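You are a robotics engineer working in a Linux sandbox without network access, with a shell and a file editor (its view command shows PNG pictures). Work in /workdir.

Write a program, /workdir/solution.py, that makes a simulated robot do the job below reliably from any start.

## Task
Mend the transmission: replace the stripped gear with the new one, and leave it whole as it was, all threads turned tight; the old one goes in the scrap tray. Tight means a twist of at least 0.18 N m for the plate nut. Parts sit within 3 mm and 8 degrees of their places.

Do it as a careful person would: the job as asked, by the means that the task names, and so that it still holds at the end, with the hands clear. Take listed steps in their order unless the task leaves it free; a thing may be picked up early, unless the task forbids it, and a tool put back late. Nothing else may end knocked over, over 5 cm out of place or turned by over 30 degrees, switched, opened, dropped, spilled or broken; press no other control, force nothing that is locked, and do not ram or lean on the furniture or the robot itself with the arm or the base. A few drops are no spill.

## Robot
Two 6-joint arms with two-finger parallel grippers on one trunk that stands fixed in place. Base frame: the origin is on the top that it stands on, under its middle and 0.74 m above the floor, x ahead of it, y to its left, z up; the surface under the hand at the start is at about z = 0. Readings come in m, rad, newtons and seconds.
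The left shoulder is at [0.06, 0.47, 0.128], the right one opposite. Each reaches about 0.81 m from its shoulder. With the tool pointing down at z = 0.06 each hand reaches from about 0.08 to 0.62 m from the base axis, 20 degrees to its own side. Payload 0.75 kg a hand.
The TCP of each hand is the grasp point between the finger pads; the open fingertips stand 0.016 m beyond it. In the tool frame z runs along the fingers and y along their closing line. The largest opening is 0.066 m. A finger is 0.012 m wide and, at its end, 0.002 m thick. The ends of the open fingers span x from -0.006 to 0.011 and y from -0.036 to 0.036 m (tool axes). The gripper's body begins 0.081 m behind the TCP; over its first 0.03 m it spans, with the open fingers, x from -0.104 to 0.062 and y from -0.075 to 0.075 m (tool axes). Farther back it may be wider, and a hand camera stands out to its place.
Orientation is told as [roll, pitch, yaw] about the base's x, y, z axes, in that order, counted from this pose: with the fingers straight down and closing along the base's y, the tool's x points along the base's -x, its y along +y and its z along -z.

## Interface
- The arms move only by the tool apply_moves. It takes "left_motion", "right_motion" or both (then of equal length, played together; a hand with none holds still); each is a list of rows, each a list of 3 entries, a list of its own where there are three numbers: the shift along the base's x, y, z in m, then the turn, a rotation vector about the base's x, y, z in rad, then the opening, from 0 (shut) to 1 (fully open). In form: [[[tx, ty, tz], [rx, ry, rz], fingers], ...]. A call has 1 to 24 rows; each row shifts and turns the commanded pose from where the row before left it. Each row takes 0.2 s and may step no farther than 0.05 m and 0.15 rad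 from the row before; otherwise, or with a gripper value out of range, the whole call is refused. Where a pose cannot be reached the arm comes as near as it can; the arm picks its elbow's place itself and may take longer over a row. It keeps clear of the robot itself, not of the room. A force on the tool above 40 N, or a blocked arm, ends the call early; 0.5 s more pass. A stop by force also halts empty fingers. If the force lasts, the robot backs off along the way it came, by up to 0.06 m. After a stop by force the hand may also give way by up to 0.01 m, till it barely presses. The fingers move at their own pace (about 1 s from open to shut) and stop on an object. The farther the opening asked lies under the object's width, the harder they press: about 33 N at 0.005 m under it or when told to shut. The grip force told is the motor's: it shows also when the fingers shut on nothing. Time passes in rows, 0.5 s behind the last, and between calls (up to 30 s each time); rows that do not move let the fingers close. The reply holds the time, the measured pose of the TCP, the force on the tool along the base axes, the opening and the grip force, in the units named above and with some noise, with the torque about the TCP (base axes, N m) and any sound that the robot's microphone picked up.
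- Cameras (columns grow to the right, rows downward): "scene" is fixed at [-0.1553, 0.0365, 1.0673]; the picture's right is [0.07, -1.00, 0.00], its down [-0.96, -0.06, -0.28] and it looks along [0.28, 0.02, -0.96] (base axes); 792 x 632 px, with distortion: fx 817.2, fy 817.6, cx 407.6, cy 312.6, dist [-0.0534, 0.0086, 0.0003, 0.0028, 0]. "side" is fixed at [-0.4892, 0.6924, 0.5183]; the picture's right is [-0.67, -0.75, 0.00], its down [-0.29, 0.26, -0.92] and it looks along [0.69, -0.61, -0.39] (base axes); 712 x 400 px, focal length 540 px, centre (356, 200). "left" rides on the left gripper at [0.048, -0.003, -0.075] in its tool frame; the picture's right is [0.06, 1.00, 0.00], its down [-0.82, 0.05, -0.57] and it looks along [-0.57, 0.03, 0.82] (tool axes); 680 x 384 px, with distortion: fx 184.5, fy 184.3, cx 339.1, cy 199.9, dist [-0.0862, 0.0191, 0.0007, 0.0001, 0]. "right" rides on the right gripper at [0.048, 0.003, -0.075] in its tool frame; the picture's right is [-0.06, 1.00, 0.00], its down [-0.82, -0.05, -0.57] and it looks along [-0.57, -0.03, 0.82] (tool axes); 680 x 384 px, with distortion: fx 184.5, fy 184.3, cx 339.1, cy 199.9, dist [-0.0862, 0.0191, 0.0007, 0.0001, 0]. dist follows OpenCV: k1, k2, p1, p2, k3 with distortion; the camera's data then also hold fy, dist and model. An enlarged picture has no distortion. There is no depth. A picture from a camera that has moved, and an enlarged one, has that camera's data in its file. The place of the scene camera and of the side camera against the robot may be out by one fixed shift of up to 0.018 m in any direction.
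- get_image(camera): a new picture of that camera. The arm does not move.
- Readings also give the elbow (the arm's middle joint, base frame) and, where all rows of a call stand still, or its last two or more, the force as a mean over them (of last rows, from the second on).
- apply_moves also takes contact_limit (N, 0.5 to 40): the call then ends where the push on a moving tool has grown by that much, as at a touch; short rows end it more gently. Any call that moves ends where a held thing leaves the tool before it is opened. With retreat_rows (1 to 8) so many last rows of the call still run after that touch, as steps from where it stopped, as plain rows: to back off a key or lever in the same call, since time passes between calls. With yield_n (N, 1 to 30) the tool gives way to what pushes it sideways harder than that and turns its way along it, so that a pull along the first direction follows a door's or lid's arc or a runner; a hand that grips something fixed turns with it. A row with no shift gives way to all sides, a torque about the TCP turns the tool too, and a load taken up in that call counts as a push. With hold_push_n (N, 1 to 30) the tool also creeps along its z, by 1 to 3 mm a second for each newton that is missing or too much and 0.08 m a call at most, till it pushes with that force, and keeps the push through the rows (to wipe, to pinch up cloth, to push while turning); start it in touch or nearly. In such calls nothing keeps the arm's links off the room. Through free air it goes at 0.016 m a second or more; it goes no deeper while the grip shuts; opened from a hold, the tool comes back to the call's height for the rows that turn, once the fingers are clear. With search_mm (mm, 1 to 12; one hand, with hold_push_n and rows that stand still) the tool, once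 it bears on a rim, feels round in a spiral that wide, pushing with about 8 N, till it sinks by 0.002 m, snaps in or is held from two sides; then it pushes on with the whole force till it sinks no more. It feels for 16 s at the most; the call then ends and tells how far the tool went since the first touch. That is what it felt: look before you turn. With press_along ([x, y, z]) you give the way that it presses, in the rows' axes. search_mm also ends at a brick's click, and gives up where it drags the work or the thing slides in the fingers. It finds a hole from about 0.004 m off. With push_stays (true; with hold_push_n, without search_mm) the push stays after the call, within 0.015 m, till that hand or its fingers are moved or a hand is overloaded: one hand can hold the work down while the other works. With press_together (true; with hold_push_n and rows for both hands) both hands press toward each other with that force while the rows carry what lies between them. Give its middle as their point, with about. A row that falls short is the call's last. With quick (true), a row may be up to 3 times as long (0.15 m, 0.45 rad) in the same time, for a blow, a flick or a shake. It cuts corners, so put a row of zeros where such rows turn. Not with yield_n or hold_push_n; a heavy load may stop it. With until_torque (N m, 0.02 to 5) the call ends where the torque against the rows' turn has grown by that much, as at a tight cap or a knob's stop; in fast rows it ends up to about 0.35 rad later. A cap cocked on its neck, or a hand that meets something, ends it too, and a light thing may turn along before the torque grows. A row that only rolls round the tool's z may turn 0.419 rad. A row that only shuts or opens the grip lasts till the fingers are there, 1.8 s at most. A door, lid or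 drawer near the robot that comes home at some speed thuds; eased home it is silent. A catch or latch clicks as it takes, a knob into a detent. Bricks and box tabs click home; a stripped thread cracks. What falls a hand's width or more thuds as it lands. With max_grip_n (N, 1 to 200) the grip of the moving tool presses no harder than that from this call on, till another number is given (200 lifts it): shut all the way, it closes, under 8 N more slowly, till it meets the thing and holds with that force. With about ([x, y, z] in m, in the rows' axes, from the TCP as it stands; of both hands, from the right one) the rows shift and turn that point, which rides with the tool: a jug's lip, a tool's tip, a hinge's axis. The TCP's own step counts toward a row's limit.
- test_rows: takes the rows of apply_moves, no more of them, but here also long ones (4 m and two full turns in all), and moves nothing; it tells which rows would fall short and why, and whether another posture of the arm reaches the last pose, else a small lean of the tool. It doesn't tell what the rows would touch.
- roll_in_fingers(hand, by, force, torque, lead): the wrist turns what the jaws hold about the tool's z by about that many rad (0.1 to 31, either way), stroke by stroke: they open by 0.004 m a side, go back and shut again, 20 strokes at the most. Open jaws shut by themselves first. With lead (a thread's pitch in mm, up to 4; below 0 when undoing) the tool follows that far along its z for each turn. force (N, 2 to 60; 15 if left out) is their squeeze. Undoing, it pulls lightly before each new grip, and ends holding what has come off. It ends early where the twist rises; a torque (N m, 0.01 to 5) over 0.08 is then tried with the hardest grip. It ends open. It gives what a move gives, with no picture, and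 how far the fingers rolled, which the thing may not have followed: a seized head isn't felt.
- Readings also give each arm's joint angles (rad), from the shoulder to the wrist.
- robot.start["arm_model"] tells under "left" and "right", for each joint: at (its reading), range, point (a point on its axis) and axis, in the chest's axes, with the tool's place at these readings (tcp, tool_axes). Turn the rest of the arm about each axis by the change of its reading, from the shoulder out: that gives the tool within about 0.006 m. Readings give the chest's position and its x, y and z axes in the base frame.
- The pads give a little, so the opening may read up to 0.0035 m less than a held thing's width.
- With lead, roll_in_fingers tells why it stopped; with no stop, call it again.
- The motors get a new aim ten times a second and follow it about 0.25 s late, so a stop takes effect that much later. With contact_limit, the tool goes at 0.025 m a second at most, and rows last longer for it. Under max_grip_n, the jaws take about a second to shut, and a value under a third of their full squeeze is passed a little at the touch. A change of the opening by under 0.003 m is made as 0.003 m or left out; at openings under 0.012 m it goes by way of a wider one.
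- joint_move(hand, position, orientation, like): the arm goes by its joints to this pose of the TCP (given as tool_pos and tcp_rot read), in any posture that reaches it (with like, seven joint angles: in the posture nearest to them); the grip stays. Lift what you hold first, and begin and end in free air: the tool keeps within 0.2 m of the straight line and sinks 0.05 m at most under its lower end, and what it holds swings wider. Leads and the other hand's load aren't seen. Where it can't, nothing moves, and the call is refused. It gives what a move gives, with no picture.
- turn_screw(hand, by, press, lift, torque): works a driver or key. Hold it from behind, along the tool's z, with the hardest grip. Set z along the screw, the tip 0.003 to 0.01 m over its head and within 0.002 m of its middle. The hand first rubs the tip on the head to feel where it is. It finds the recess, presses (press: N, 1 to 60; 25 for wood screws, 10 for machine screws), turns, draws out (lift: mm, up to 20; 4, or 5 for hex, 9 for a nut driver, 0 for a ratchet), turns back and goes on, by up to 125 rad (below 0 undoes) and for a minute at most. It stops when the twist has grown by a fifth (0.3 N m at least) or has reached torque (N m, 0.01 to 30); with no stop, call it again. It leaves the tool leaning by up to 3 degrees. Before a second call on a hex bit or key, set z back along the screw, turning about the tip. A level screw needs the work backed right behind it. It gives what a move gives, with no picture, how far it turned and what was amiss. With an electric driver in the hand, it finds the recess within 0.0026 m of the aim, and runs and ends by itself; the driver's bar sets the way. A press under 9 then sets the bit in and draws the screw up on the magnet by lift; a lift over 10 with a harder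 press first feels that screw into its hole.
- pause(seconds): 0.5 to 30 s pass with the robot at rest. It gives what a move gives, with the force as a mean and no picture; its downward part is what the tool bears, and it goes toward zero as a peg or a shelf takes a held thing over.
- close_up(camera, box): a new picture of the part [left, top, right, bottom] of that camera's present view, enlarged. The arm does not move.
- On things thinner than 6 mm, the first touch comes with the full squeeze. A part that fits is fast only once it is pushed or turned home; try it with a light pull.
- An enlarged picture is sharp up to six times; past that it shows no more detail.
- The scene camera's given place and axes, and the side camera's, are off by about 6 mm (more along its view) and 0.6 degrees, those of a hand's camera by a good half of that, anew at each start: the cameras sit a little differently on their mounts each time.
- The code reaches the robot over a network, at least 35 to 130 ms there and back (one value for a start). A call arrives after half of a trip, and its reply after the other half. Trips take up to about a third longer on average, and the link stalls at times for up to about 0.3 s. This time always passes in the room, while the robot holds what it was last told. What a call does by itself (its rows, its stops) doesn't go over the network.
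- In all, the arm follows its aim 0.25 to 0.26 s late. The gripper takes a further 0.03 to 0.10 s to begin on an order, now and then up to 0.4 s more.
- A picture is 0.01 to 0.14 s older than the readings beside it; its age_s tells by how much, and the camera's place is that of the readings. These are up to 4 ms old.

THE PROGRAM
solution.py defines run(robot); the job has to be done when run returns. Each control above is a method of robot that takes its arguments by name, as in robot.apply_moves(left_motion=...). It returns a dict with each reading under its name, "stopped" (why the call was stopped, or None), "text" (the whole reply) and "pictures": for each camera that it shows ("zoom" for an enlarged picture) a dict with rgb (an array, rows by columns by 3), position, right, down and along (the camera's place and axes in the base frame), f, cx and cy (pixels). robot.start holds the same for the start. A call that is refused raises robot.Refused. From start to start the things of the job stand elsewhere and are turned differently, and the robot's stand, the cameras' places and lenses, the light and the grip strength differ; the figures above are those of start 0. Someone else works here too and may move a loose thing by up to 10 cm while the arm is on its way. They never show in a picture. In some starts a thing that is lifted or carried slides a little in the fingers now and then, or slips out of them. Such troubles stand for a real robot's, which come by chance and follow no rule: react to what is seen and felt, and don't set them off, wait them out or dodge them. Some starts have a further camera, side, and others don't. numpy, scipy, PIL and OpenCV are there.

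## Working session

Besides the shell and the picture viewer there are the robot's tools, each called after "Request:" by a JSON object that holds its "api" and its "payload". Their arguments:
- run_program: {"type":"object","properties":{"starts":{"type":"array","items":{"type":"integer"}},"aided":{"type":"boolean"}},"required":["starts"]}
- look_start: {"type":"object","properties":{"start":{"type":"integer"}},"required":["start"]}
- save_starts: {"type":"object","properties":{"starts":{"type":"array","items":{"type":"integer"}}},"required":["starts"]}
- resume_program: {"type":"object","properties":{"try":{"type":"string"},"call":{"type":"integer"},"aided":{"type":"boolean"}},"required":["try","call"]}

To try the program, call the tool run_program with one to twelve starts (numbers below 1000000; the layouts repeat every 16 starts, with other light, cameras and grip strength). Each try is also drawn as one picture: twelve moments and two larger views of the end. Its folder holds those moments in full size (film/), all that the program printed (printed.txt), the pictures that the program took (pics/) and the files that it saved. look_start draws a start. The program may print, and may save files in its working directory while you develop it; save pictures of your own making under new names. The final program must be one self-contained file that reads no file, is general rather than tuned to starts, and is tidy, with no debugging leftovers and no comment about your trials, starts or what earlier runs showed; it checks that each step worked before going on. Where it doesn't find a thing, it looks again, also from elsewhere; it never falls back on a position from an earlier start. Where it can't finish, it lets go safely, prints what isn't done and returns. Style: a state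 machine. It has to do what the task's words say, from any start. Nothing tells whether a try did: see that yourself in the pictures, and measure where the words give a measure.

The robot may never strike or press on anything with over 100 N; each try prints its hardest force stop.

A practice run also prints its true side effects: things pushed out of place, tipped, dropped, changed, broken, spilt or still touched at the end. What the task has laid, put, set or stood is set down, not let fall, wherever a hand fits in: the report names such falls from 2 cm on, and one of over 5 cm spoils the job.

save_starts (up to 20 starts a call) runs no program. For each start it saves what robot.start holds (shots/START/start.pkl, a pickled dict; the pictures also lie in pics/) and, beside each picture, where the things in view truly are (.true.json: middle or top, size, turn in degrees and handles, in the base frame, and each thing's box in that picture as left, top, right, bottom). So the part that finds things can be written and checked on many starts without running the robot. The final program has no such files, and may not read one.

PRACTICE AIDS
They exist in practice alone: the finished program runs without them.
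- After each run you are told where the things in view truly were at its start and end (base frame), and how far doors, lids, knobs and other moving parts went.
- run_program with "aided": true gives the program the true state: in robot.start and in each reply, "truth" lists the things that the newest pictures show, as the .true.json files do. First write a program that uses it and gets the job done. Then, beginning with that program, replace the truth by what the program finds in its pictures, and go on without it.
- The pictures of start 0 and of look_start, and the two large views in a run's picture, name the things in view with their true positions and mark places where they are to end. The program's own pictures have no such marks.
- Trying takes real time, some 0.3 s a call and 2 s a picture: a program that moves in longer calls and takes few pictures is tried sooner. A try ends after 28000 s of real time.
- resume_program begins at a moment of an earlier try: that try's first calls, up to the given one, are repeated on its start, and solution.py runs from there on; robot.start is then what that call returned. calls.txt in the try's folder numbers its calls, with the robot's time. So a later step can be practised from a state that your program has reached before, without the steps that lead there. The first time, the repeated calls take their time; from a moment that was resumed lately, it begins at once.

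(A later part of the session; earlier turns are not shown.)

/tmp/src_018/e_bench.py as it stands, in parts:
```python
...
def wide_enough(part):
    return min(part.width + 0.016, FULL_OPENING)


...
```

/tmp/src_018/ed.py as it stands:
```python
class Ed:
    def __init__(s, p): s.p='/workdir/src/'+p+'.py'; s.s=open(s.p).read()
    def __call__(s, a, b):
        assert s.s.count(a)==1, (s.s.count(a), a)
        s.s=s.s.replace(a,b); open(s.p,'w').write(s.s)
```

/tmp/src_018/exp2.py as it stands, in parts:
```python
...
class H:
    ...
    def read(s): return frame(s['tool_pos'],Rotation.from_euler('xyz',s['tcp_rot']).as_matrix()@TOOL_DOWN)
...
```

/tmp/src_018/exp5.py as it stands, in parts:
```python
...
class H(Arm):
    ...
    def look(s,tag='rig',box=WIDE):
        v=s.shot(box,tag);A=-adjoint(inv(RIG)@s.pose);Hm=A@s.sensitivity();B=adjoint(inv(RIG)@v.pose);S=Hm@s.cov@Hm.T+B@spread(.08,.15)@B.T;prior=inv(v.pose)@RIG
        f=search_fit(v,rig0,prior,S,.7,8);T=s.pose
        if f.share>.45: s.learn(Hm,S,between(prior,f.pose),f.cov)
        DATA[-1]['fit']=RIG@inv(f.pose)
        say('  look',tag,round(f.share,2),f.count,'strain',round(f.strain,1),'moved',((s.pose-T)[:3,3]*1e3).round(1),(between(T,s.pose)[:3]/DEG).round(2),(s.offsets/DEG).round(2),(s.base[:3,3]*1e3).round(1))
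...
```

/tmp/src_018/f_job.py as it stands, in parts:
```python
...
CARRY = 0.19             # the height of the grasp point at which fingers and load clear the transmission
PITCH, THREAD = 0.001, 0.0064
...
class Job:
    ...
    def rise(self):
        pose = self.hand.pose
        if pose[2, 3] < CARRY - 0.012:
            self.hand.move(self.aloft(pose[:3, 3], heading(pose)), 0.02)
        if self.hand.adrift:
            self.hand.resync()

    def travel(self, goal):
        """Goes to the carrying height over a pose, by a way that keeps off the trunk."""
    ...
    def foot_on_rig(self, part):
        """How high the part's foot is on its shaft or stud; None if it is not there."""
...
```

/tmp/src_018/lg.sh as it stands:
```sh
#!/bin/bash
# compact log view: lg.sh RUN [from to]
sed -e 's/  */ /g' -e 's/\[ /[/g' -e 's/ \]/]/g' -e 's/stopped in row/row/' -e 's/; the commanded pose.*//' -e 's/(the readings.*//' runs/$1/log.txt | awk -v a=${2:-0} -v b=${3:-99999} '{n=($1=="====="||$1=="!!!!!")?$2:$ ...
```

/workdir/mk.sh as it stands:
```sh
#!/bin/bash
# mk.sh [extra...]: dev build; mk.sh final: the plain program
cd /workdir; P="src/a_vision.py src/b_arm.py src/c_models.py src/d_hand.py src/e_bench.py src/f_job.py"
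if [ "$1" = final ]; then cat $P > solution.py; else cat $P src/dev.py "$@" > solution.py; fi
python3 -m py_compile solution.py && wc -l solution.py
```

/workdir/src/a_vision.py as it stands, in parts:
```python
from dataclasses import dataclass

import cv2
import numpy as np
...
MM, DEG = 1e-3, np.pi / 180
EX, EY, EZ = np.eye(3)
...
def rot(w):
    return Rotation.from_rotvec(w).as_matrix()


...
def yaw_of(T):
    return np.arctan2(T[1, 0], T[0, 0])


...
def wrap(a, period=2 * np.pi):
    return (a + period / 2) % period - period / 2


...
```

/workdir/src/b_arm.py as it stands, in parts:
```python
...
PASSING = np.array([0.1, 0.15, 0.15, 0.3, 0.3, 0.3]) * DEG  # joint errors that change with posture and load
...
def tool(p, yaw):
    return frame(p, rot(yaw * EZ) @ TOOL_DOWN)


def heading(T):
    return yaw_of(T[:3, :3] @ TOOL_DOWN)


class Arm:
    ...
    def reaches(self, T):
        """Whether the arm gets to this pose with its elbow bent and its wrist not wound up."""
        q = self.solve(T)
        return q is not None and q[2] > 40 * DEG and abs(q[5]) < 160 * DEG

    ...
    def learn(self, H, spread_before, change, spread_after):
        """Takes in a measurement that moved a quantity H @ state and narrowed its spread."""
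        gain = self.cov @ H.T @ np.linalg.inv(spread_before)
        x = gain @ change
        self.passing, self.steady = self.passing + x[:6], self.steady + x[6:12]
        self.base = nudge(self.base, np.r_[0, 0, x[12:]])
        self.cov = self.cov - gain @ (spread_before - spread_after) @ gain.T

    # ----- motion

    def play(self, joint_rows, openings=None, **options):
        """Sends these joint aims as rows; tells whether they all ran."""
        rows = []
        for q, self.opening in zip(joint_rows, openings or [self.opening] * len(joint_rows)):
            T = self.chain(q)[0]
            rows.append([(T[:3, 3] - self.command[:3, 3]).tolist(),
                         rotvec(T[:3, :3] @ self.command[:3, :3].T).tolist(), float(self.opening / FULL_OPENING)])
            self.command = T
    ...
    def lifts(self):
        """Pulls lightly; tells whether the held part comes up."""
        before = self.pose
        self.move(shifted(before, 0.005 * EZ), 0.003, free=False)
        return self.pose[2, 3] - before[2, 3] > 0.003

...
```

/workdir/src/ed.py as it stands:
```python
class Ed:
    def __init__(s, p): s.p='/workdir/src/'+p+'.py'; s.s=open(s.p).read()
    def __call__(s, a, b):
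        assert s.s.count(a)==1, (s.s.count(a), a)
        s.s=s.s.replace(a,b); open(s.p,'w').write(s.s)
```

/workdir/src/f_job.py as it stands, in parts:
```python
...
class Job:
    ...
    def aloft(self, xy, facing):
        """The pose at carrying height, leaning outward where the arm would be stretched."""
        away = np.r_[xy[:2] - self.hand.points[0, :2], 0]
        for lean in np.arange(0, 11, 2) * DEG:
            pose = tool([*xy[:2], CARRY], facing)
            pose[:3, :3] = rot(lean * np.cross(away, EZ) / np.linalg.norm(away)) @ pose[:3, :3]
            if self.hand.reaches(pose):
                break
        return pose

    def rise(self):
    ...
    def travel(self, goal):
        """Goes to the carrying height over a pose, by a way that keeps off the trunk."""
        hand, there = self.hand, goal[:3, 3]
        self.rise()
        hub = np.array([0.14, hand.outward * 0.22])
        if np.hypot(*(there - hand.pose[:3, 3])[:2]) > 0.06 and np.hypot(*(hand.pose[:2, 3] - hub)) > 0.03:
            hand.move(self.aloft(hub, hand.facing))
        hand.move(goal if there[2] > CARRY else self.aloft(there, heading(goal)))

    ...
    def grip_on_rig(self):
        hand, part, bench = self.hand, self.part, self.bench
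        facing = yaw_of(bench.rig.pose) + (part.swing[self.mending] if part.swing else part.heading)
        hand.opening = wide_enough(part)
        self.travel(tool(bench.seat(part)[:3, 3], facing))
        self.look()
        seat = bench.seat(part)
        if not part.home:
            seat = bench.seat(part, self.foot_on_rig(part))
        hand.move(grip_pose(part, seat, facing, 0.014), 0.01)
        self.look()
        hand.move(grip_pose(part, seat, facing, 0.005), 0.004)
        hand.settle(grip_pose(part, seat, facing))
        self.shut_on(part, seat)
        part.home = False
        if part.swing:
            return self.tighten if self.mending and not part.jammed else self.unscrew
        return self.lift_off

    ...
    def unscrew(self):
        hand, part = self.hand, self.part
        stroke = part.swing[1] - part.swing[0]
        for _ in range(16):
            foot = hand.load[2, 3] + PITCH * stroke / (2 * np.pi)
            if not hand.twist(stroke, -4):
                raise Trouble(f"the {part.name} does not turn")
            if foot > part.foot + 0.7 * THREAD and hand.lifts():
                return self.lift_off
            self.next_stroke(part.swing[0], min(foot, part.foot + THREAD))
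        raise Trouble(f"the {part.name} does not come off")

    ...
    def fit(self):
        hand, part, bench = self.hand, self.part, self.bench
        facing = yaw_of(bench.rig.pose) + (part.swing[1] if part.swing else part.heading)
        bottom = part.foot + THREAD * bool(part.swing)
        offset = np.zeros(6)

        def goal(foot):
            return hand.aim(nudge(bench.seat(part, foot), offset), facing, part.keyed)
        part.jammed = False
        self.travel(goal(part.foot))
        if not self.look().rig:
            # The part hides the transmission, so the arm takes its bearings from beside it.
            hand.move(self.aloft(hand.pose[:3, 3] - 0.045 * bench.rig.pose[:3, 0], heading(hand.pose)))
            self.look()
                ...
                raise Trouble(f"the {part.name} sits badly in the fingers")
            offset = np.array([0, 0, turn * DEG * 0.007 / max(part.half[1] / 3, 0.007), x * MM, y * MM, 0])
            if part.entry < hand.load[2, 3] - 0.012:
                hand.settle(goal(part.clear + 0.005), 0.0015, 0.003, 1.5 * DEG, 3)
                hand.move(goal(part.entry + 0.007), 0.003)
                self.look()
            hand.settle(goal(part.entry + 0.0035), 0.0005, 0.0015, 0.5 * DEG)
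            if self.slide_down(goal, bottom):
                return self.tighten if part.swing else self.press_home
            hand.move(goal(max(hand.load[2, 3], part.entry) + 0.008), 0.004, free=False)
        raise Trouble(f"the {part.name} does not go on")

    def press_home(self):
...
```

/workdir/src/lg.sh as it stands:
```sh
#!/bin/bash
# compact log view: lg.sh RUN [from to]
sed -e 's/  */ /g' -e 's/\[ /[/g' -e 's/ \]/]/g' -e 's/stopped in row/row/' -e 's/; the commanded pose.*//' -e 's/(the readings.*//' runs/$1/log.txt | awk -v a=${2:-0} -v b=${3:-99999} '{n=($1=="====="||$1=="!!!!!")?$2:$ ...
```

```bash
cd /workdir && cat > /tmp/e2.py <<'E'
exec(open('/workdir/src/ed.py').read())
rep=Ed('a_vision')
rep("from dataclasses import dataclass\n","from dataclasses import dataclass\nfrom itertools import product\n")
rep=Ed('f_job')
rep('''        """The pose at carrying height, leaning outward where the arm would be stretched."""
        away = np.r_[xy[:2] - self.hand.points[0, :2], 0]
        for lean in np.arange(0, 11, 2) * DEG:
            pose = tool([*xy[:2], CARRY], facing)
            pose[:3, :3] = rot(lean * np.cross(away, EZ) / np.linalg.norm(away)) @ pose[:3, :3]
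            if self.hand.reaches(pose):
                break
        return pose
''','''        """The pose at carrying height; where the arm would be stretched, it leans outward or is turned."""
        hand = self.hand
        away = np.r_[xy[:2] - hand.points[0, :2], 0]
        for turn, lean in product((0, 0.2, 0.5, 1), np.arange(0, 11, 2) * DEG):
            pose = tool([*xy[:2], CARRY], facing + turn * wrap(hand.facing - facing))
            pose[:3, :3] = rot(lean * np.cross(away, EZ) / np.linalg.norm(away)) @ pose[:3, :3]
            if hand.reaches(pose):
                break
        return pose
''')
rep('''        facing = yaw_of(bench.rig.pose) + (part.swing[self.mending] if part.swing else part.heading)
        hand.opening = wide_enough(part)
        self.travel(tool(bench.seat(part)[:3, 3], facing))
        self.look()
        seat = bench.seat(part)
        if not part.home:
            seat = bench.seat(part, self.foot_on_rig(part))
''','''        facing, seat = bench.heading(part), bench.seat(part)
        hand.opening = wide_enough(part)
        self.travel(tool(seat[:3, 3], facing))
        self.look()
        if not part.home:
            seat = bench.seat(part, self.foot_on_rig(part))
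''')
rep('''        stroke = part.swing[1] - part.swing[0]
        for _ in range(16):
''','''        for _ in range(16):
            stroke = (part.swing[1] + yaw_of(self.bench.rig.pose) - heading(hand.pose)) % (2 * np.pi)
''')
rep('''        facing = yaw_of(bench.rig.pose) + (part.swing[1] if part.swing else part.heading)
        bottom = part.foot + THREAD * bool(part.swing)
        offset = np.zeros(6)
''','''        facing, bottom = bench.heading(part), part.foot + THREAD * bool(part.swing)
        offset = np.zeros(6)
''')
rep('''                return self.tighten if part.swing else self.press_home
''','''                return self.tighten if part.swing else self.press_home
            if part.swing and not hand.lifts():
                return self.tighten
''')
rep('''        self.rise()
        if hand.part:
            return self.scrap''','''        self.rise()
        hand.doubt()
        if hand.part:
            return self.scrap''')
rep=Ed('b_arm')
rep('''    # ----- motion
''','''    def doubt(self):
        """Opens the filter to new pictures again."""
        self.cov[6:12, 6:12] += np.diag(PASSING ** 2)

    # ----- motion
''')
E
python3 /tmp/e2.py && cat src/run.py && ./mk.sh src/run.py
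```

```text
STOP=lambda job,name:job.troubles>5
1732 solution.py
```

Request:
{"api": "run_program", "payload": {"starts": [3,12,7,8,13,14]}}

```text
start 3: the program ran to its end; ended at 1176 s after 858 calls; force stops 0; side effects: none; picture: runs/019_start3/film.png
truly, at the start (base frame, m): new gear middle [0.077, 0.296, 0.006], turned 34.0 degrees; brass pinion middle [0.14, 0.074, 0.094], turned -90.0 degrees; output gear middle [0.14, 0.036, 0.09], turned -90.0 degrees; bearing plate middle [0.14, 0.06, 0.112], turned -90.0 degrees; output pulley middle [0.14, 0.036, 0.126], turned -90.0 degrees; plate nut middle [0.14, 0.146, 0.127], turned -90.0 degrees; plate nut middle [0.14, -0.026, 0.127], turned -90.0 degrees; shaft keeper middle [0.14, 0.036, 0.144], turned -90.0 degrees; stripped gear middle [0.14, 0.074, 0.076], turned -90.0 degrees; scrap tray top [0.225, -0.22, 0.004], turned -90.0 degrees; leaflet middle [0.29, 0.317, 0.133], turned -87.0 degrees; pine blank middle [0.4, -0.35, 0.01], turned 83.0 degrees; cordless driver middle [0.533, 0.187, 0.028], turned 90.0 degrees; pine blank middle [0.4, -0.24, 0.01], turned 91.0 degrees; wood screw middle [0.57, -0.21, 0.076], turned to 0.0 degrees (shut 0.0, open 3240.0); wood block middle [0.226, -0.7, 0.039], turned -125.0 degrees
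truly, at the end (base frame, m): new gear middle [0.14, 0.074, 0.076], turned 30.0 degrees; brass pinion middle [0.14, 0.073, 0.094], turned -90.0 degrees; output gear middle [0.14, 0.036, 0.09], turned -90.0 degrees; bearing plate middle [0.14, 0.061, 0.112], turned -90.0 degrees; output pulley middle [0.14, 0.036, 0.126], turned -90.0 degrees; plate nut middle [0.14, 0.146, 0.127], turned 157.0 degrees; plate nut middle [0.14, -0.026, 0.127], turned 13.0 degrees; shaft keeper middle [0.14, 0.036, 0.144], turned -70.0 degrees; stripped gear middle [0.226, -0.218, 0.01], turned 119.0 degrees; scrap tray top [0.226, -0.219, 0.004], turned -90.0 degrees; leaflet middle [0.29, 0.317, 0.133], turned -87.0 degrees; scrap tray middle [0.226, -0.219, 0.013], turned -90.0 degrees; pine blank middle [0.4, -0.35, 0.01], turned 83.0 degrees; pine blank middle [0.4, -0.24, 0.01], turned 91.0 degrees; wood block middle [0.177, -0.666, 0.023], turned -125.0 degrees; parts bin middle [0.207, -0.675, 0.045], turned 145.0 degrees
truly, parts that move: wood screw turns from 0 (shut) to 3240 (open) degrees: 0 at the start, 0 to 0 on the way, 0 at the end; wood screw turns from 0 (shut) to 3240 (open) degrees: 0 at the start, 0 to 0 on the way, 0 at the end; wood screw turns from 0 (shut) to 3240 (open) degrees: 0 at the start, 0 to 0 on the way, 0 at the end
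pick_up: something is in the way of the hand at the right nut
The transmission is mended and the stripped gear lies in the scrap tray.
calls 859 real 935 s

start 12: the program ran to its end; ended at 1200 s after 832 calls; force stops 0; side effects: none; picture: runs/019_start12/film.png
truly, at the start (base frame, m): lower sleeve middle [0.14, 0.036, 0.077], turned -90.0 degrees; new gear middle [0.101, 0.264, 0.006], turned 128.0 degrees; brass pinion middle [0.14, 0.074, 0.094], turned -90.0 degrees; output gear middle [0.14, 0.036, 0.09], turned -90.0 degrees; bearing plate middle [0.14, 0.06, 0.112], turned -90.0 degrees; output pulley middle [0.14, 0.036, 0.126], turned -90.0 degrees; plate nut middle [0.14, 0.146, 0.127], turned -90.0 degrees; plate nut middle [0.14, -0.026, 0.127], turned -90.0 degrees; shaft keeper middle [0.14, 0.036, 0.144], turned -90.0 degrees; stripped gear middle [0.14, 0.074, 0.076], turned -90.0 degrees; scrap tray top [0.231, -0.002, 0.004], turned 93.0 degrees; leaflet middle [0.295, 0.298, 0.133], turned -91.0 degrees; driver chuck middle [0.45, 0.281, 0.028], turned to 0.0 degrees (shut 0.0, open 360.0); cordless driver trigger middle [0.496, 0.187, 0.028], slid to -0.0 (shut 0.0, open 0.007); cordless driver middle [0.533, 0.187, 0.028], turned 90.0 degrees; pine blank middle [0.4, -0.35, 0.01], turned 83.0 degrees
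truly, at the end (base frame, m): lower sleeve middle [0.14, 0.036, 0.077], turned -90.0 degrees; new gear middle [0.14, 0.074, 0.076], turned 150.0 degrees; brass pinion middle [0.14, 0.074, 0.094], turned -90.0 degrees; output gear middle [0.14, 0.036, 0.09], turned -90.0 degrees; bearing plate middle [0.14, 0.061, 0.112], turned -90.0 degrees; output pulley middle [0.14, 0.036, 0.126], turned -90.0 degrees; plate nut middle [0.14, 0.146, 0.127], turned 167.0 degrees; plate nut middle [0.14, -0.026, 0.127], turned 16.0 degrees; shaft keeper middle [0.14, 0.036, 0.144], turned -90.0 degrees; stripped gear middle [0.236, 0.003, 0.01], turned -32.0 degrees; scrap tray top [0.231, -0.001, 0.004], turned 93.0 degrees; leaflet middle [0.295, 0.298, 0.133], turned -91.0 degrees; pine blank middle [0.4, -0.35, 0.01], turned 83.0 degrees; pine blank middle [0.4, -0.24, 0.01], turned 91.0 degrees; driver chuck middle [0.45, 0.281, 0.028], turned to 0.0 degrees (shut 0.0, open 360.0); scrap tray middle [0.231, -0.001, 0.013], turned 93.0 degrees
truly, parts that move: driver chuck turns from 0 (shut) to 360 (open) degrees: 0 at the start, 0 to 0 on the way, 0 at the end; cordless driver trigger slides from 0 (shut) to 7 (open) mm: -0 at the start, -0 to -0 on the way, -0 at the end; wood screw turns from 0 (shut) to 3240 (open) degrees: 0 at the start, 0 to 0 on the way, 0 at the end
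The transmission is mended and the stripped gear lies in the scrap tray.
calls 833 real 988 s

start 7: the program ran to its end; ended at 1113 s after 800 calls; force stops 0; side effects: none; picture: runs/019_start7/film.png
truly, at the start (base frame, m): lower sleeve middle [0.14, 0.036, 0.077], turned -90.0 degrees; new gear middle [0.113, 0.305, 0.006], turned -131.0 degrees; brass pinion middle [0.14, 0.074, 0.094], turned -90.0 degrees; output gear middle [0.14, 0.036, 0.09], turned -90.0 degrees; bearing plate middle [0.14, 0.06, 0.112], turned -90.0 degrees; output pulley middle [0.14, 0.036, 0.126], turned -90.0 degrees; plate nut middle [0.14, 0.146, 0.127], turned -90.0 degrees; plate nut middle [0.14, -0.026, 0.127], turned -90.0 degrees; shaft keeper middle [0.14, 0.036, 0.144], turned -90.0 degrees; stripped gear middle [0.14, 0.074, 0.076], turned -90.0 degrees; scrap tray top [0.225, -0.22, 0.004], turned -90.0 degrees; leaflet middle [0.306, 0.349, 0.133], turned -90.0 degrees; scrap tray middle [0.225, -0.22, 0.013], turned -90.0 degrees; pine blank middle [0.4, -0.24, 0.01], turned 91.0 degrees; driver chuck middle [0.45, 0.281, 0.028], turned to 0.0 degrees (shut 0.0, open 360.0); cordless driver middle [0.533, 0.188, 0.028], turned 90.0 degrees
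truly, at the end (base frame, m): lower sleeve middle [0.14, 0.036, 0.077], turned -90.0 degrees; new gear middle [0.14, 0.074, 0.076], turned -30.0 degrees; brass pinion middle [0.14, 0.074, 0.094], turned -90.0 degrees; output gear middle [0.14, 0.036, 0.09], turned -90.0 degrees; bearing plate middle [0.139, 0.061, 0.112], turned -90.0 degrees; output pulley middle [0.14, 0.035, 0.126], turned -89.0 degrees; plate nut middle [0.14, 0.146, 0.127], turned 155.0 degrees; plate nut middle [0.14, -0.026, 0.127], turned -8.0 degrees; shaft keeper middle [0.14, 0.036, 0.144], turned 0.0 degrees; stripped gear middle [0.225, -0.218, 0.01], turned 109.0 degrees; scrap tray top [0.225, -0.22, 0.004], turned -90.0 degrees; leaflet middle [0.306, 0.349, 0.133], turned -90.0 degrees; scrap tray middle [0.225, -0.22, 0.013], turned -90.0 degrees; pine blank middle [0.4, -0.35, 0.01], turned 83.0 degrees; pine blank middle [0.4, -0.24, 0.01], turned 91.0 degrees; driver chuck middle [0.45, 0.281, 0.028], turned to 0.0 degrees (shut 0.0, open 360.0)
truly, parts that move: driver chuck turns from 0 (shut) to 360 (open) degrees: 0 at the start, 0 to 0 on the way, 0 at the end; wood screw turns from 0 (shut) to 3240 (open) degrees: 0 at the start, 0 to 0 on the way, 0 at the end; cordless driver trigger slides from 0 (shut) to 7 (open) mm: -0 at the start, -0 to -0 on the way, -0 at the end
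pick_up: the new gear is not where it lay
The transmission is mended and the stripped gear lies in the scrap tray.
calls 801 real 939 s

start 8: the program ran to its end; ended at 1098 s after 821 calls; force stops 0; side effects: none; picture: runs/019_start8/film.png
truly, at the start (base frame, m): lower sleeve middle [0.14, 0.036, 0.077], turned -90.0 degrees; new gear middle [0.067, 0.325, 0.006], turned 55.0 degrees; brass pinion middle [0.14, 0.074, 0.094], turned -90.0 degrees; output gear middle [0.14, 0.036, 0.09], turned -90.0 degrees; bearing plate middle [0.14, 0.06, 0.112], turned -90.0 degrees; output pulley middle [0.14, 0.036, 0.126], turned -90.0 degrees; plate nut middle [0.14, 0.146, 0.127], turned -90.0 degrees; plate nut middle [0.14, -0.026, 0.127], turned -90.0 degrees; shaft keeper middle [0.14, 0.036, 0.144], turned -90.0 degrees; stripped gear middle [0.14, 0.074, 0.076], turned -90.0 degrees; scrap tray top [0.225, -0.22, 0.004], turned -90.0 degrees; leaflet middle [0.291, 0.326, 0.133], turned -89.0 degrees; scrap tray middle [0.225, -0.22, 0.013], turned -90.0 degrees; pine blank middle [0.4, -0.24, 0.01], turned 91.0 degrees; cordless driver middle [0.533, 0.188, 0.028], turned 90.0 degrees; wood screw middle [0.57, -0.09, 0.076], turned to 0.0 degrees (shut 0.0, open 3240.0)
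truly, at the end (base frame, m): lower sleeve middle [0.14, 0.036, 0.077], turned -90.0 degrees; new gear middle [0.14, 0.074, 0.076], turned 30.0 degrees; brass pinion middle [0.14, 0.074, 0.094], turned -90.0 degrees; output gear middle [0.14, 0.036, 0.09], turned -90.0 degrees; bearing plate middle [0.14, 0.06, 0.112], turned -90.0 degrees; output pulley middle [0.14, 0.036, 0.126], turned -90.0 degrees; plate nut middle [0.14, 0.146, 0.127], turned 152.0 degrees; plate nut middle [0.14, -0.026, 0.127], turned 48.0 degrees; shaft keeper middle [0.14, 0.036, 0.144], turned -91.0 degrees; stripped gear middle [0.226, -0.21, 0.01], turned 117.0 degrees; scrap tray top [0.226, -0.219, 0.004], turned -90.0 degrees; leaflet middle [0.291, 0.326, 0.133], turned -89.0 degrees; scrap tray middle [0.226, -0.219, 0.013], turned -90.0 degrees; pine blank middle [0.4, -0.35, 0.01], turned 83.0 degrees; pine blank middle [0.4, -0.24, 0.01], turned 91.0 degrees; parts bin middle [0.207, -0.675, 0.045], turned 145.0 degrees
truly, parts that move: wood screw turns from 0 (shut) to 3240 (open) degrees: 0 at the start, 0 to 0 on the way, 0 at the end; wood screw turns from 0 (shut) to 3240 (open) degrees: 0 at the start, 0 to 0 on the way, 0 at the end; wood screw turns from 0 (shut) to 3240 (open) degrees: 0 at the start, 0 to 0 on the way, 0 at the end; driver chuck turns from 0 (shut) to 360 (open) degrees: 0 at the start, 0 to 0 on the way, 0 at the end
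park: the right arm was stopped: stopped in row 5 (right hand): the held thing left the tool; the commanded pose is now the measured one
park: the right arm was stopped: stopped in row 1 (right hand): the held thing left the tool; the commanded pose is now the measured one
The transmission is mended and the stripped gear lies in the scrap tray.
calls 822 real 936 s

start 13: the program ran to its end; ended at 1217 s after 862 calls; force stops 1, the hardest at 40 N; side effects: none; picture: runs/019_start13/film.png
truly, at the start (base frame, m): lower sleeve middle [0.14, 0.036, 0.077], turned -90.0 degrees; new gear middle [0.066, 0.318, 0.006], turned 89.0 degrees; brass pinion middle [0.14, 0.074, 0.094], turned -90.0 degrees; output gear middle [0.14, 0.036, 0.09], turned -90.0 degrees; bearing plate middle [0.14, 0.06, 0.112], turned -90.0 degrees; output pulley middle [0.14, 0.036, 0.126], turned -90.0 degrees; plate nut middle [0.14, 0.146, 0.127], turned -90.0 degrees; plate nut middle [0.14, -0.026, 0.127], turned -90.0 degrees; shaft keeper middle [0.14, 0.036, 0.144], turned -90.0 degrees; stripped gear middle [0.14, 0.074, 0.076], turned -90.0 degrees; scrap tray top [0.225, -0.22, 0.004], turned -90.0 degrees; leaflet middle [0.294, 0.337, 0.133], turned -87.0 degrees; pine blank middle [0.4, -0.35, 0.01], turned 83.0 degrees; driver chuck middle [0.45, 0.281, 0.028], turned to 0.0 degrees (shut 0.0, open 360.0); cordless driver middle [0.533, 0.187, 0.028], turned 90.0 degrees; wood block middle [0.226, -0.7, 0.039], turned -125.0 degrees
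truly, at the end (base frame, m): lower sleeve middle [0.14, 0.036, 0.077], turned -90.0 degrees; new gear middle [0.14, 0.074, 0.076], turned 90.0 degrees; brass pinion middle [0.14, 0.074, 0.094], turned -90.0 degrees; output gear middle [0.14, 0.036, 0.09], turned -90.0 degrees; bearing plate middle [0.14, 0.06, 0.112], turned -90.0 degrees; output pulley middle [0.14, 0.036, 0.126], turned -90.0 degrees; plate nut middle [0.14, 0.146, 0.127], turned 155.0 degrees; plate nut middle [0.14, -0.026, 0.127], turned -75.0 degrees; shaft keeper middle [0.14, 0.036, 0.144], turned -66.0 degrees; stripped gear middle [0.224, -0.22, 0.01], turned 110.0 degrees; scrap tray top [0.225, -0.22, 0.004], turned -90.0 degrees; leaflet middle [0.294, 0.337, 0.133], turned -87.0 degrees; scrap tray middle [0.225, -0.22, 0.013], turned -90.0 degrees; pine blank middle [0.4, -0.35, 0.01], turned 83.0 degrees; pine blank middle [0.4, -0.24, 0.01], turned 91.0 degrees; driver chuck middle [0.45, 0.281, 0.028], turned to 0.0 degrees (shut 0.0, open 360.0)
truly, parts that move: driver chuck turns from 0 (shut) to 360 (open) degrees: 0 at the start, 0 to 0 on the way, 0 at the end; wood screw turns from 0 (shut) to 3240 (open) degrees: 0 at the start, 0 to 0 on the way, 0 at the end; cordless driver trigger slides from 0 (shut) to 7 (open) mm: -0 at the start, -0 to -0 on the way, -0 at the end
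The transmission is mended and the stripped gear lies in the scrap tray.
calls 863 real 982 s

start 14: the program ran to its end; ended at 1104 s after 828 calls; force stops 0; side effects: none; picture: runs/019_start14/film.png
truly, at the start (base frame, m): lower sleeve middle [0.14, 0.036, 0.077], turned -90.0 degrees; new gear middle [0.088, 0.27, 0.006], turned 91.0 degrees; brass pinion middle [0.14, 0.074, 0.094], turned -90.0 degrees; output gear middle [0.14, 0.036, 0.09], turned -90.0 degrees; gear spacer middle [0.14, 0.036, 0.102], turned -90.0 degrees; bearing plate middle [0.14, 0.06, 0.112], turned -90.0 degrees; output pulley middle [0.14, 0.036, 0.126], turned -90.0 degrees; plate nut middle [0.14, 0.146, 0.127], turned -90.0 degrees; plate nut middle [0.14, -0.026, 0.127], turned -90.0 degrees; shaft keeper middle [0.14, 0.036, 0.144], turned -90.0 degrees; stripped gear middle [0.14, 0.074, 0.076], turned -90.0 degrees; scrap tray top [0.225, -0.22, 0.004], turned -90.0 degrees; leaflet middle [0.295, 0.309, 0.133], turned -93.0 degrees; scrap tray middle [0.225, -0.22, 0.013], turned -90.0 degrees; driver chuck middle [0.45, 0.281, 0.028], turned to 0.0 degrees (shut 0.0, open 360.0); pine blank middle [0.4, -0.24, 0.01], turned 91.0 degrees
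truly, at the end (base frame, m): lower sleeve middle [0.14, 0.036, 0.077], turned -90.0 degrees; new gear middle [0.14, 0.074, 0.076], turned 90.0 degrees; brass pinion middle [0.14, 0.074, 0.094], turned -90.0 degrees; output gear middle [0.14, 0.036, 0.09], turned -90.0 degrees; gear spacer middle [0.14, 0.036, 0.102], turned -81.0 degrees; bearing plate middle [0.14, 0.06, 0.112], turned -90.0 degrees; output pulley middle [0.14, 0.036, 0.126], turned -90.0 degrees; plate nut middle [0.14, 0.146, 0.127], turned 160.0 degrees; plate nut middle [0.14, -0.026, 0.127], turned 39.0 degrees; shaft keeper middle [0.14, 0.036, 0.144], turned -70.0 degrees; stripped gear middle [0.226, -0.219, 0.01], turned 118.0 degrees; scrap tray top [0.225, -0.22, 0.004], turned -90.0 degrees; leaflet middle [0.295, 0.309, 0.133], turned -93.0 degrees; scrap tray middle [0.225, -0.22, 0.013], turned -90.0 degrees; pine blank middle [0.4, -0.24, 0.01], turned 91.0 degrees; pine blank middle [0.4, -0.35, 0.01], turned 83.0 degrees
truly, parts that move: driver chuck turns from 0 (shut) to 360 (open) degrees: 0 at the start, 0 to 0 on the way, 0 at the end; wood screw turns from 0 (shut) to 3240 (open) degrees: 0 at the start, 0 to 0 on the way, 0 at the end; cordless driver trigger slides from 0 (shut) to 7 (open) mm: -0 at the start, -0 to -0 on the way, -0 at the end
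pick_up: the plate is not where it lay
The transmission is mended and the stripped gear lies in the scrap tray.
calls 829 real 878 s
```

```bash
cd /workdir && cp -r src /tmp/src_019; for s in 3 7 8 13 14 12; do echo "--- $s"; grep -n '!!!!!\|passed its limit' runs/019_start$s/log.txt | cut -c1-100; done; n=$(grep '!!!!!' runs/019_start3/log.txt | head -1 | cut -d' ' -f2); src/lg.sh 019_start3 $((n-12)) $((n+14)) 200
```

```text
--- 3
787:!!!!! 681 pick_up something is in the way of the hand at the right nut
--- 7
441:!!!!! 388 pick_up the new gear is not where it lay
--- 8
323:!!!!! 287 park the right arm was stopped: stopped in row 5 (right hand): the held thing left the
352:!!!!! 308 park the right arm was stopped: stopped in row 1 (right hand): the held thing left the
--- 13
817:708 r jiggle<slide_down<fit t979 [130.5 -24.9 149. ] [-0.7 -1.2 88.6] load [130.8 -25.9 123.3] [
--- 14
635:!!!!! 546 pick_up the plate is not where it lay
--- 12
669 l resync<rise<travel t902 [138.8 156.3 190.6] [0.5 -0.2 46.1] lag [0.5 -1.5 15.4] F [-0.1, 1.0, -4.7] Mz -0.01 w 0.0354 0.1 
670 l travel<stand_by<use t905 [139.3 222. 195.2] [0.1 -0.1 -90.9] lag [0.5 2.6 4.4] F [2.0, -4.2, 2.1] Mz -0.01 w 0.0354 0.1 
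671 l travel<stand_by<use t906 [116.5 300.1 241.8] [0.3 -0.5 -90.8] lag [2.2 3.1 2.1] F [0.4, -2.3, 2.8] Mz 0.0 w 0.0354 0.1 
===== 671 pick_up right nut
672 r travel<pick_up t907 [146.3 -313.2 184.] [0.7 1.4 90.] lag [0.9 2. -2.5] F [-0.5, -0.5, 2.1] Mz 0.03 w 0.0396 0.0 
673 r pick_up t909 [142.9 -310.5 74.8] [0.5 0.1 89.5] lag [0.8 1.5 0.8] F [0.9, 1.2, 2.1] Mz 0.03 w 0.0396 0.1 
674 sight_lying right nut True share 0.84 n 67 strain 0.8 fits 1 0.8s moved [0.1 -0.1 0.1] [0.01 0.02 -0.01] at [145.4 -310.8 0.] -112.2 off [-0.8 -0.5 0.]
675 r pick_up t910 [145.9 -312.7 44.1] [-0.1 0.1 90.4] lag [1.8 1.9 0.1] F [-0.7, 0.2, 2.2] Mz -0.06 w 0.0396 0.0 
676 sight_lying right nut True share 0.84 n 67 strain 2.1 fits 1 0.8s moved [0. 0. 0.3] [0.02 -0.01 -0.02] at [144.8 -310.7 0.] -111.9 off [-0.5 0.1 0.]
677 r pick_up t912 [144.6 -310.6 29.9] [0.1 -0.1 89.6] lag [0.3 2.7 0.] F [1.2, -0.1, 1.9] Mz 0.04 w 0.0396 0.0 
678 r settle<pick_up t913 [145.7 -311.3 24.5] [-0.1 0. 89.6] lag [0.7 2.2 -0.4] F [0.7, -0.3, 3.1] Mz 0.01 w 0.0396 0.1 
679 r settle<pick_up t914 [145.2 -309.3 26.6] [0. -0.8 89.3] lag [3.7 6.9 4.8] F [-0.6, 0.5, -3.9] Mz 0.04 w 0.0396 0.1 
680 r settle<pick_up t914 [145.8 -309.1 24.1] [-0. 0.1 90.2] lag [2.4 4.7 2.9] F [-0.5, -3.5, -1.4] Mz -0.04 w 0.0396 0.1 
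681 r settle<pick_up t915 [146.9 -307.4 29.2] [-0.9 -1.4 89.9] lag [0.7 1.3 2.2] F [2.3, 2.3, -1.8] Mz -0.03 w 0.0396 0.2 
!!!!! 681 pick_up something is in the way of the hand at the right nut
===== 681 recover right nut
682 r rise<recover t918 [147.1 -307.6 197.7] [-0.7 -1.6 89.7] lag [1.7 4. 6.1] F [1.0, 0.4, -2.1] Mz 0.0 w 0.0396 0.1 
===== 682 choose right nut
===== 682 pick_up right nut
683 r travel<pick_up t918 [144.4 -313.4 183.9] [1. 1.7 90.1] lag [0.6 1.7 -0.2] F [0.0, 0.2, 1.1] Mz -0.04 w 0.0396 0.1 
684 r pick_up t920 [144.2 -310.4 77.2] [-0. 0.1 90.2] lag [1.7 1.9 -0.] F [0.4, -0.6, 1.2] Mz -0.01 w 0.0396 0.0 
685 sight_lying right nut True share 0.83 n 67 strain 1.0 fits 1 0.6s moved [0.1 -0. 0.2] [0.01 0.02 0.01] at [145.5 -310.9 0.] -112.4 off [0.6 -0.2 0.]
686 r pick_up t922 [146.6 -312.6 43.5] [-0.1 -0.2 90.] lag [1. 3. 0.3] F [0.5, 0.2, 2.8] Mz -0.04 w 0.0396 0.0 
687 sight_lying right nut True share 0.85 n 68 strain 0.9 fits 1 0.7s moved [0. 0. 0.3] [0.01 -0. -0.02] at [144.9 -310.6 0.] -111.8 off [-0.5 0.3 0.]
688 r pick_up t923 [144.9 -309.8 30.7] [0. -0.1 90.2] lag [0.3 2.4 -0.8] F [0.0, 0.5, 2.7] Mz 0.06 w 0.0396 0.0 
689 r settle<pick_up t924 [144.8 -310.4 23.8] [-0. 0.2 90.1] lag [1. 2.1 -0.6] F [0.8, -0.2, 1.5] Mz -0.04 w 0.0396 0.1 
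690 r set_fingers<shut_on<pick_up t926 [144.7 -307.6 25.1] [0. -0.1 90.1] lag [3.1 4.1 3.] F [-0.5, -1.7, -0.4] Mz 0.01 w 0.0239 31.4 
691 r pick_up t927 [147.4 -301. 54.8] [-0.4 -0.9 89.5] load [147.5 -303.7 29.7] [0.1 0.9 -112.4] lag [2.4 4.1 5.2] F [0.8, 0.2, -3.7] Mz -0.03 w 0.0239 32.0 
===== 691 check_grasp right nut
692 sight_held right nut True share 0.95 n 57 strain 0.5 fits 1 0.7s grasp [3. 0. 25.9] [0.1 -0. 157.6] change [0.1 0. -0.5 -0.1 -0.1 -0.8]
===== 692 fit right nut
693 r rise<travel<fit t929 [149. -297.5 196.1] [-0.7 -0.8 89.] load [149.2 -300.1 170.2] [0.4 1. -113.4] lag [0.3 1.3 5.6] F [0.9, 0.2, -2.8] Mz 0.02 w 0.0239 32.6 
694 r travel<fit t931 [138.1 -216.9 189.9] [0.1 0.1 89.7] load [138. -219.9 164.] [0. -0.1 -112.7] lag [1.2 3.9 2.9] F [0.1, -3.0, -0.7] Mz 0.02 w 0.0239 32.2 
695 r travel<fit t932 [143.8 -18. 184.8] [0.1 0.8 91.5] load [143.8 -21.3 158.9] [0.3 -0.8 -110.9] lag [-0.4 2.9 7.5] F [-1.9, -6.2, -2.2] Mz 0.03 w 0.0239 32.4 
```

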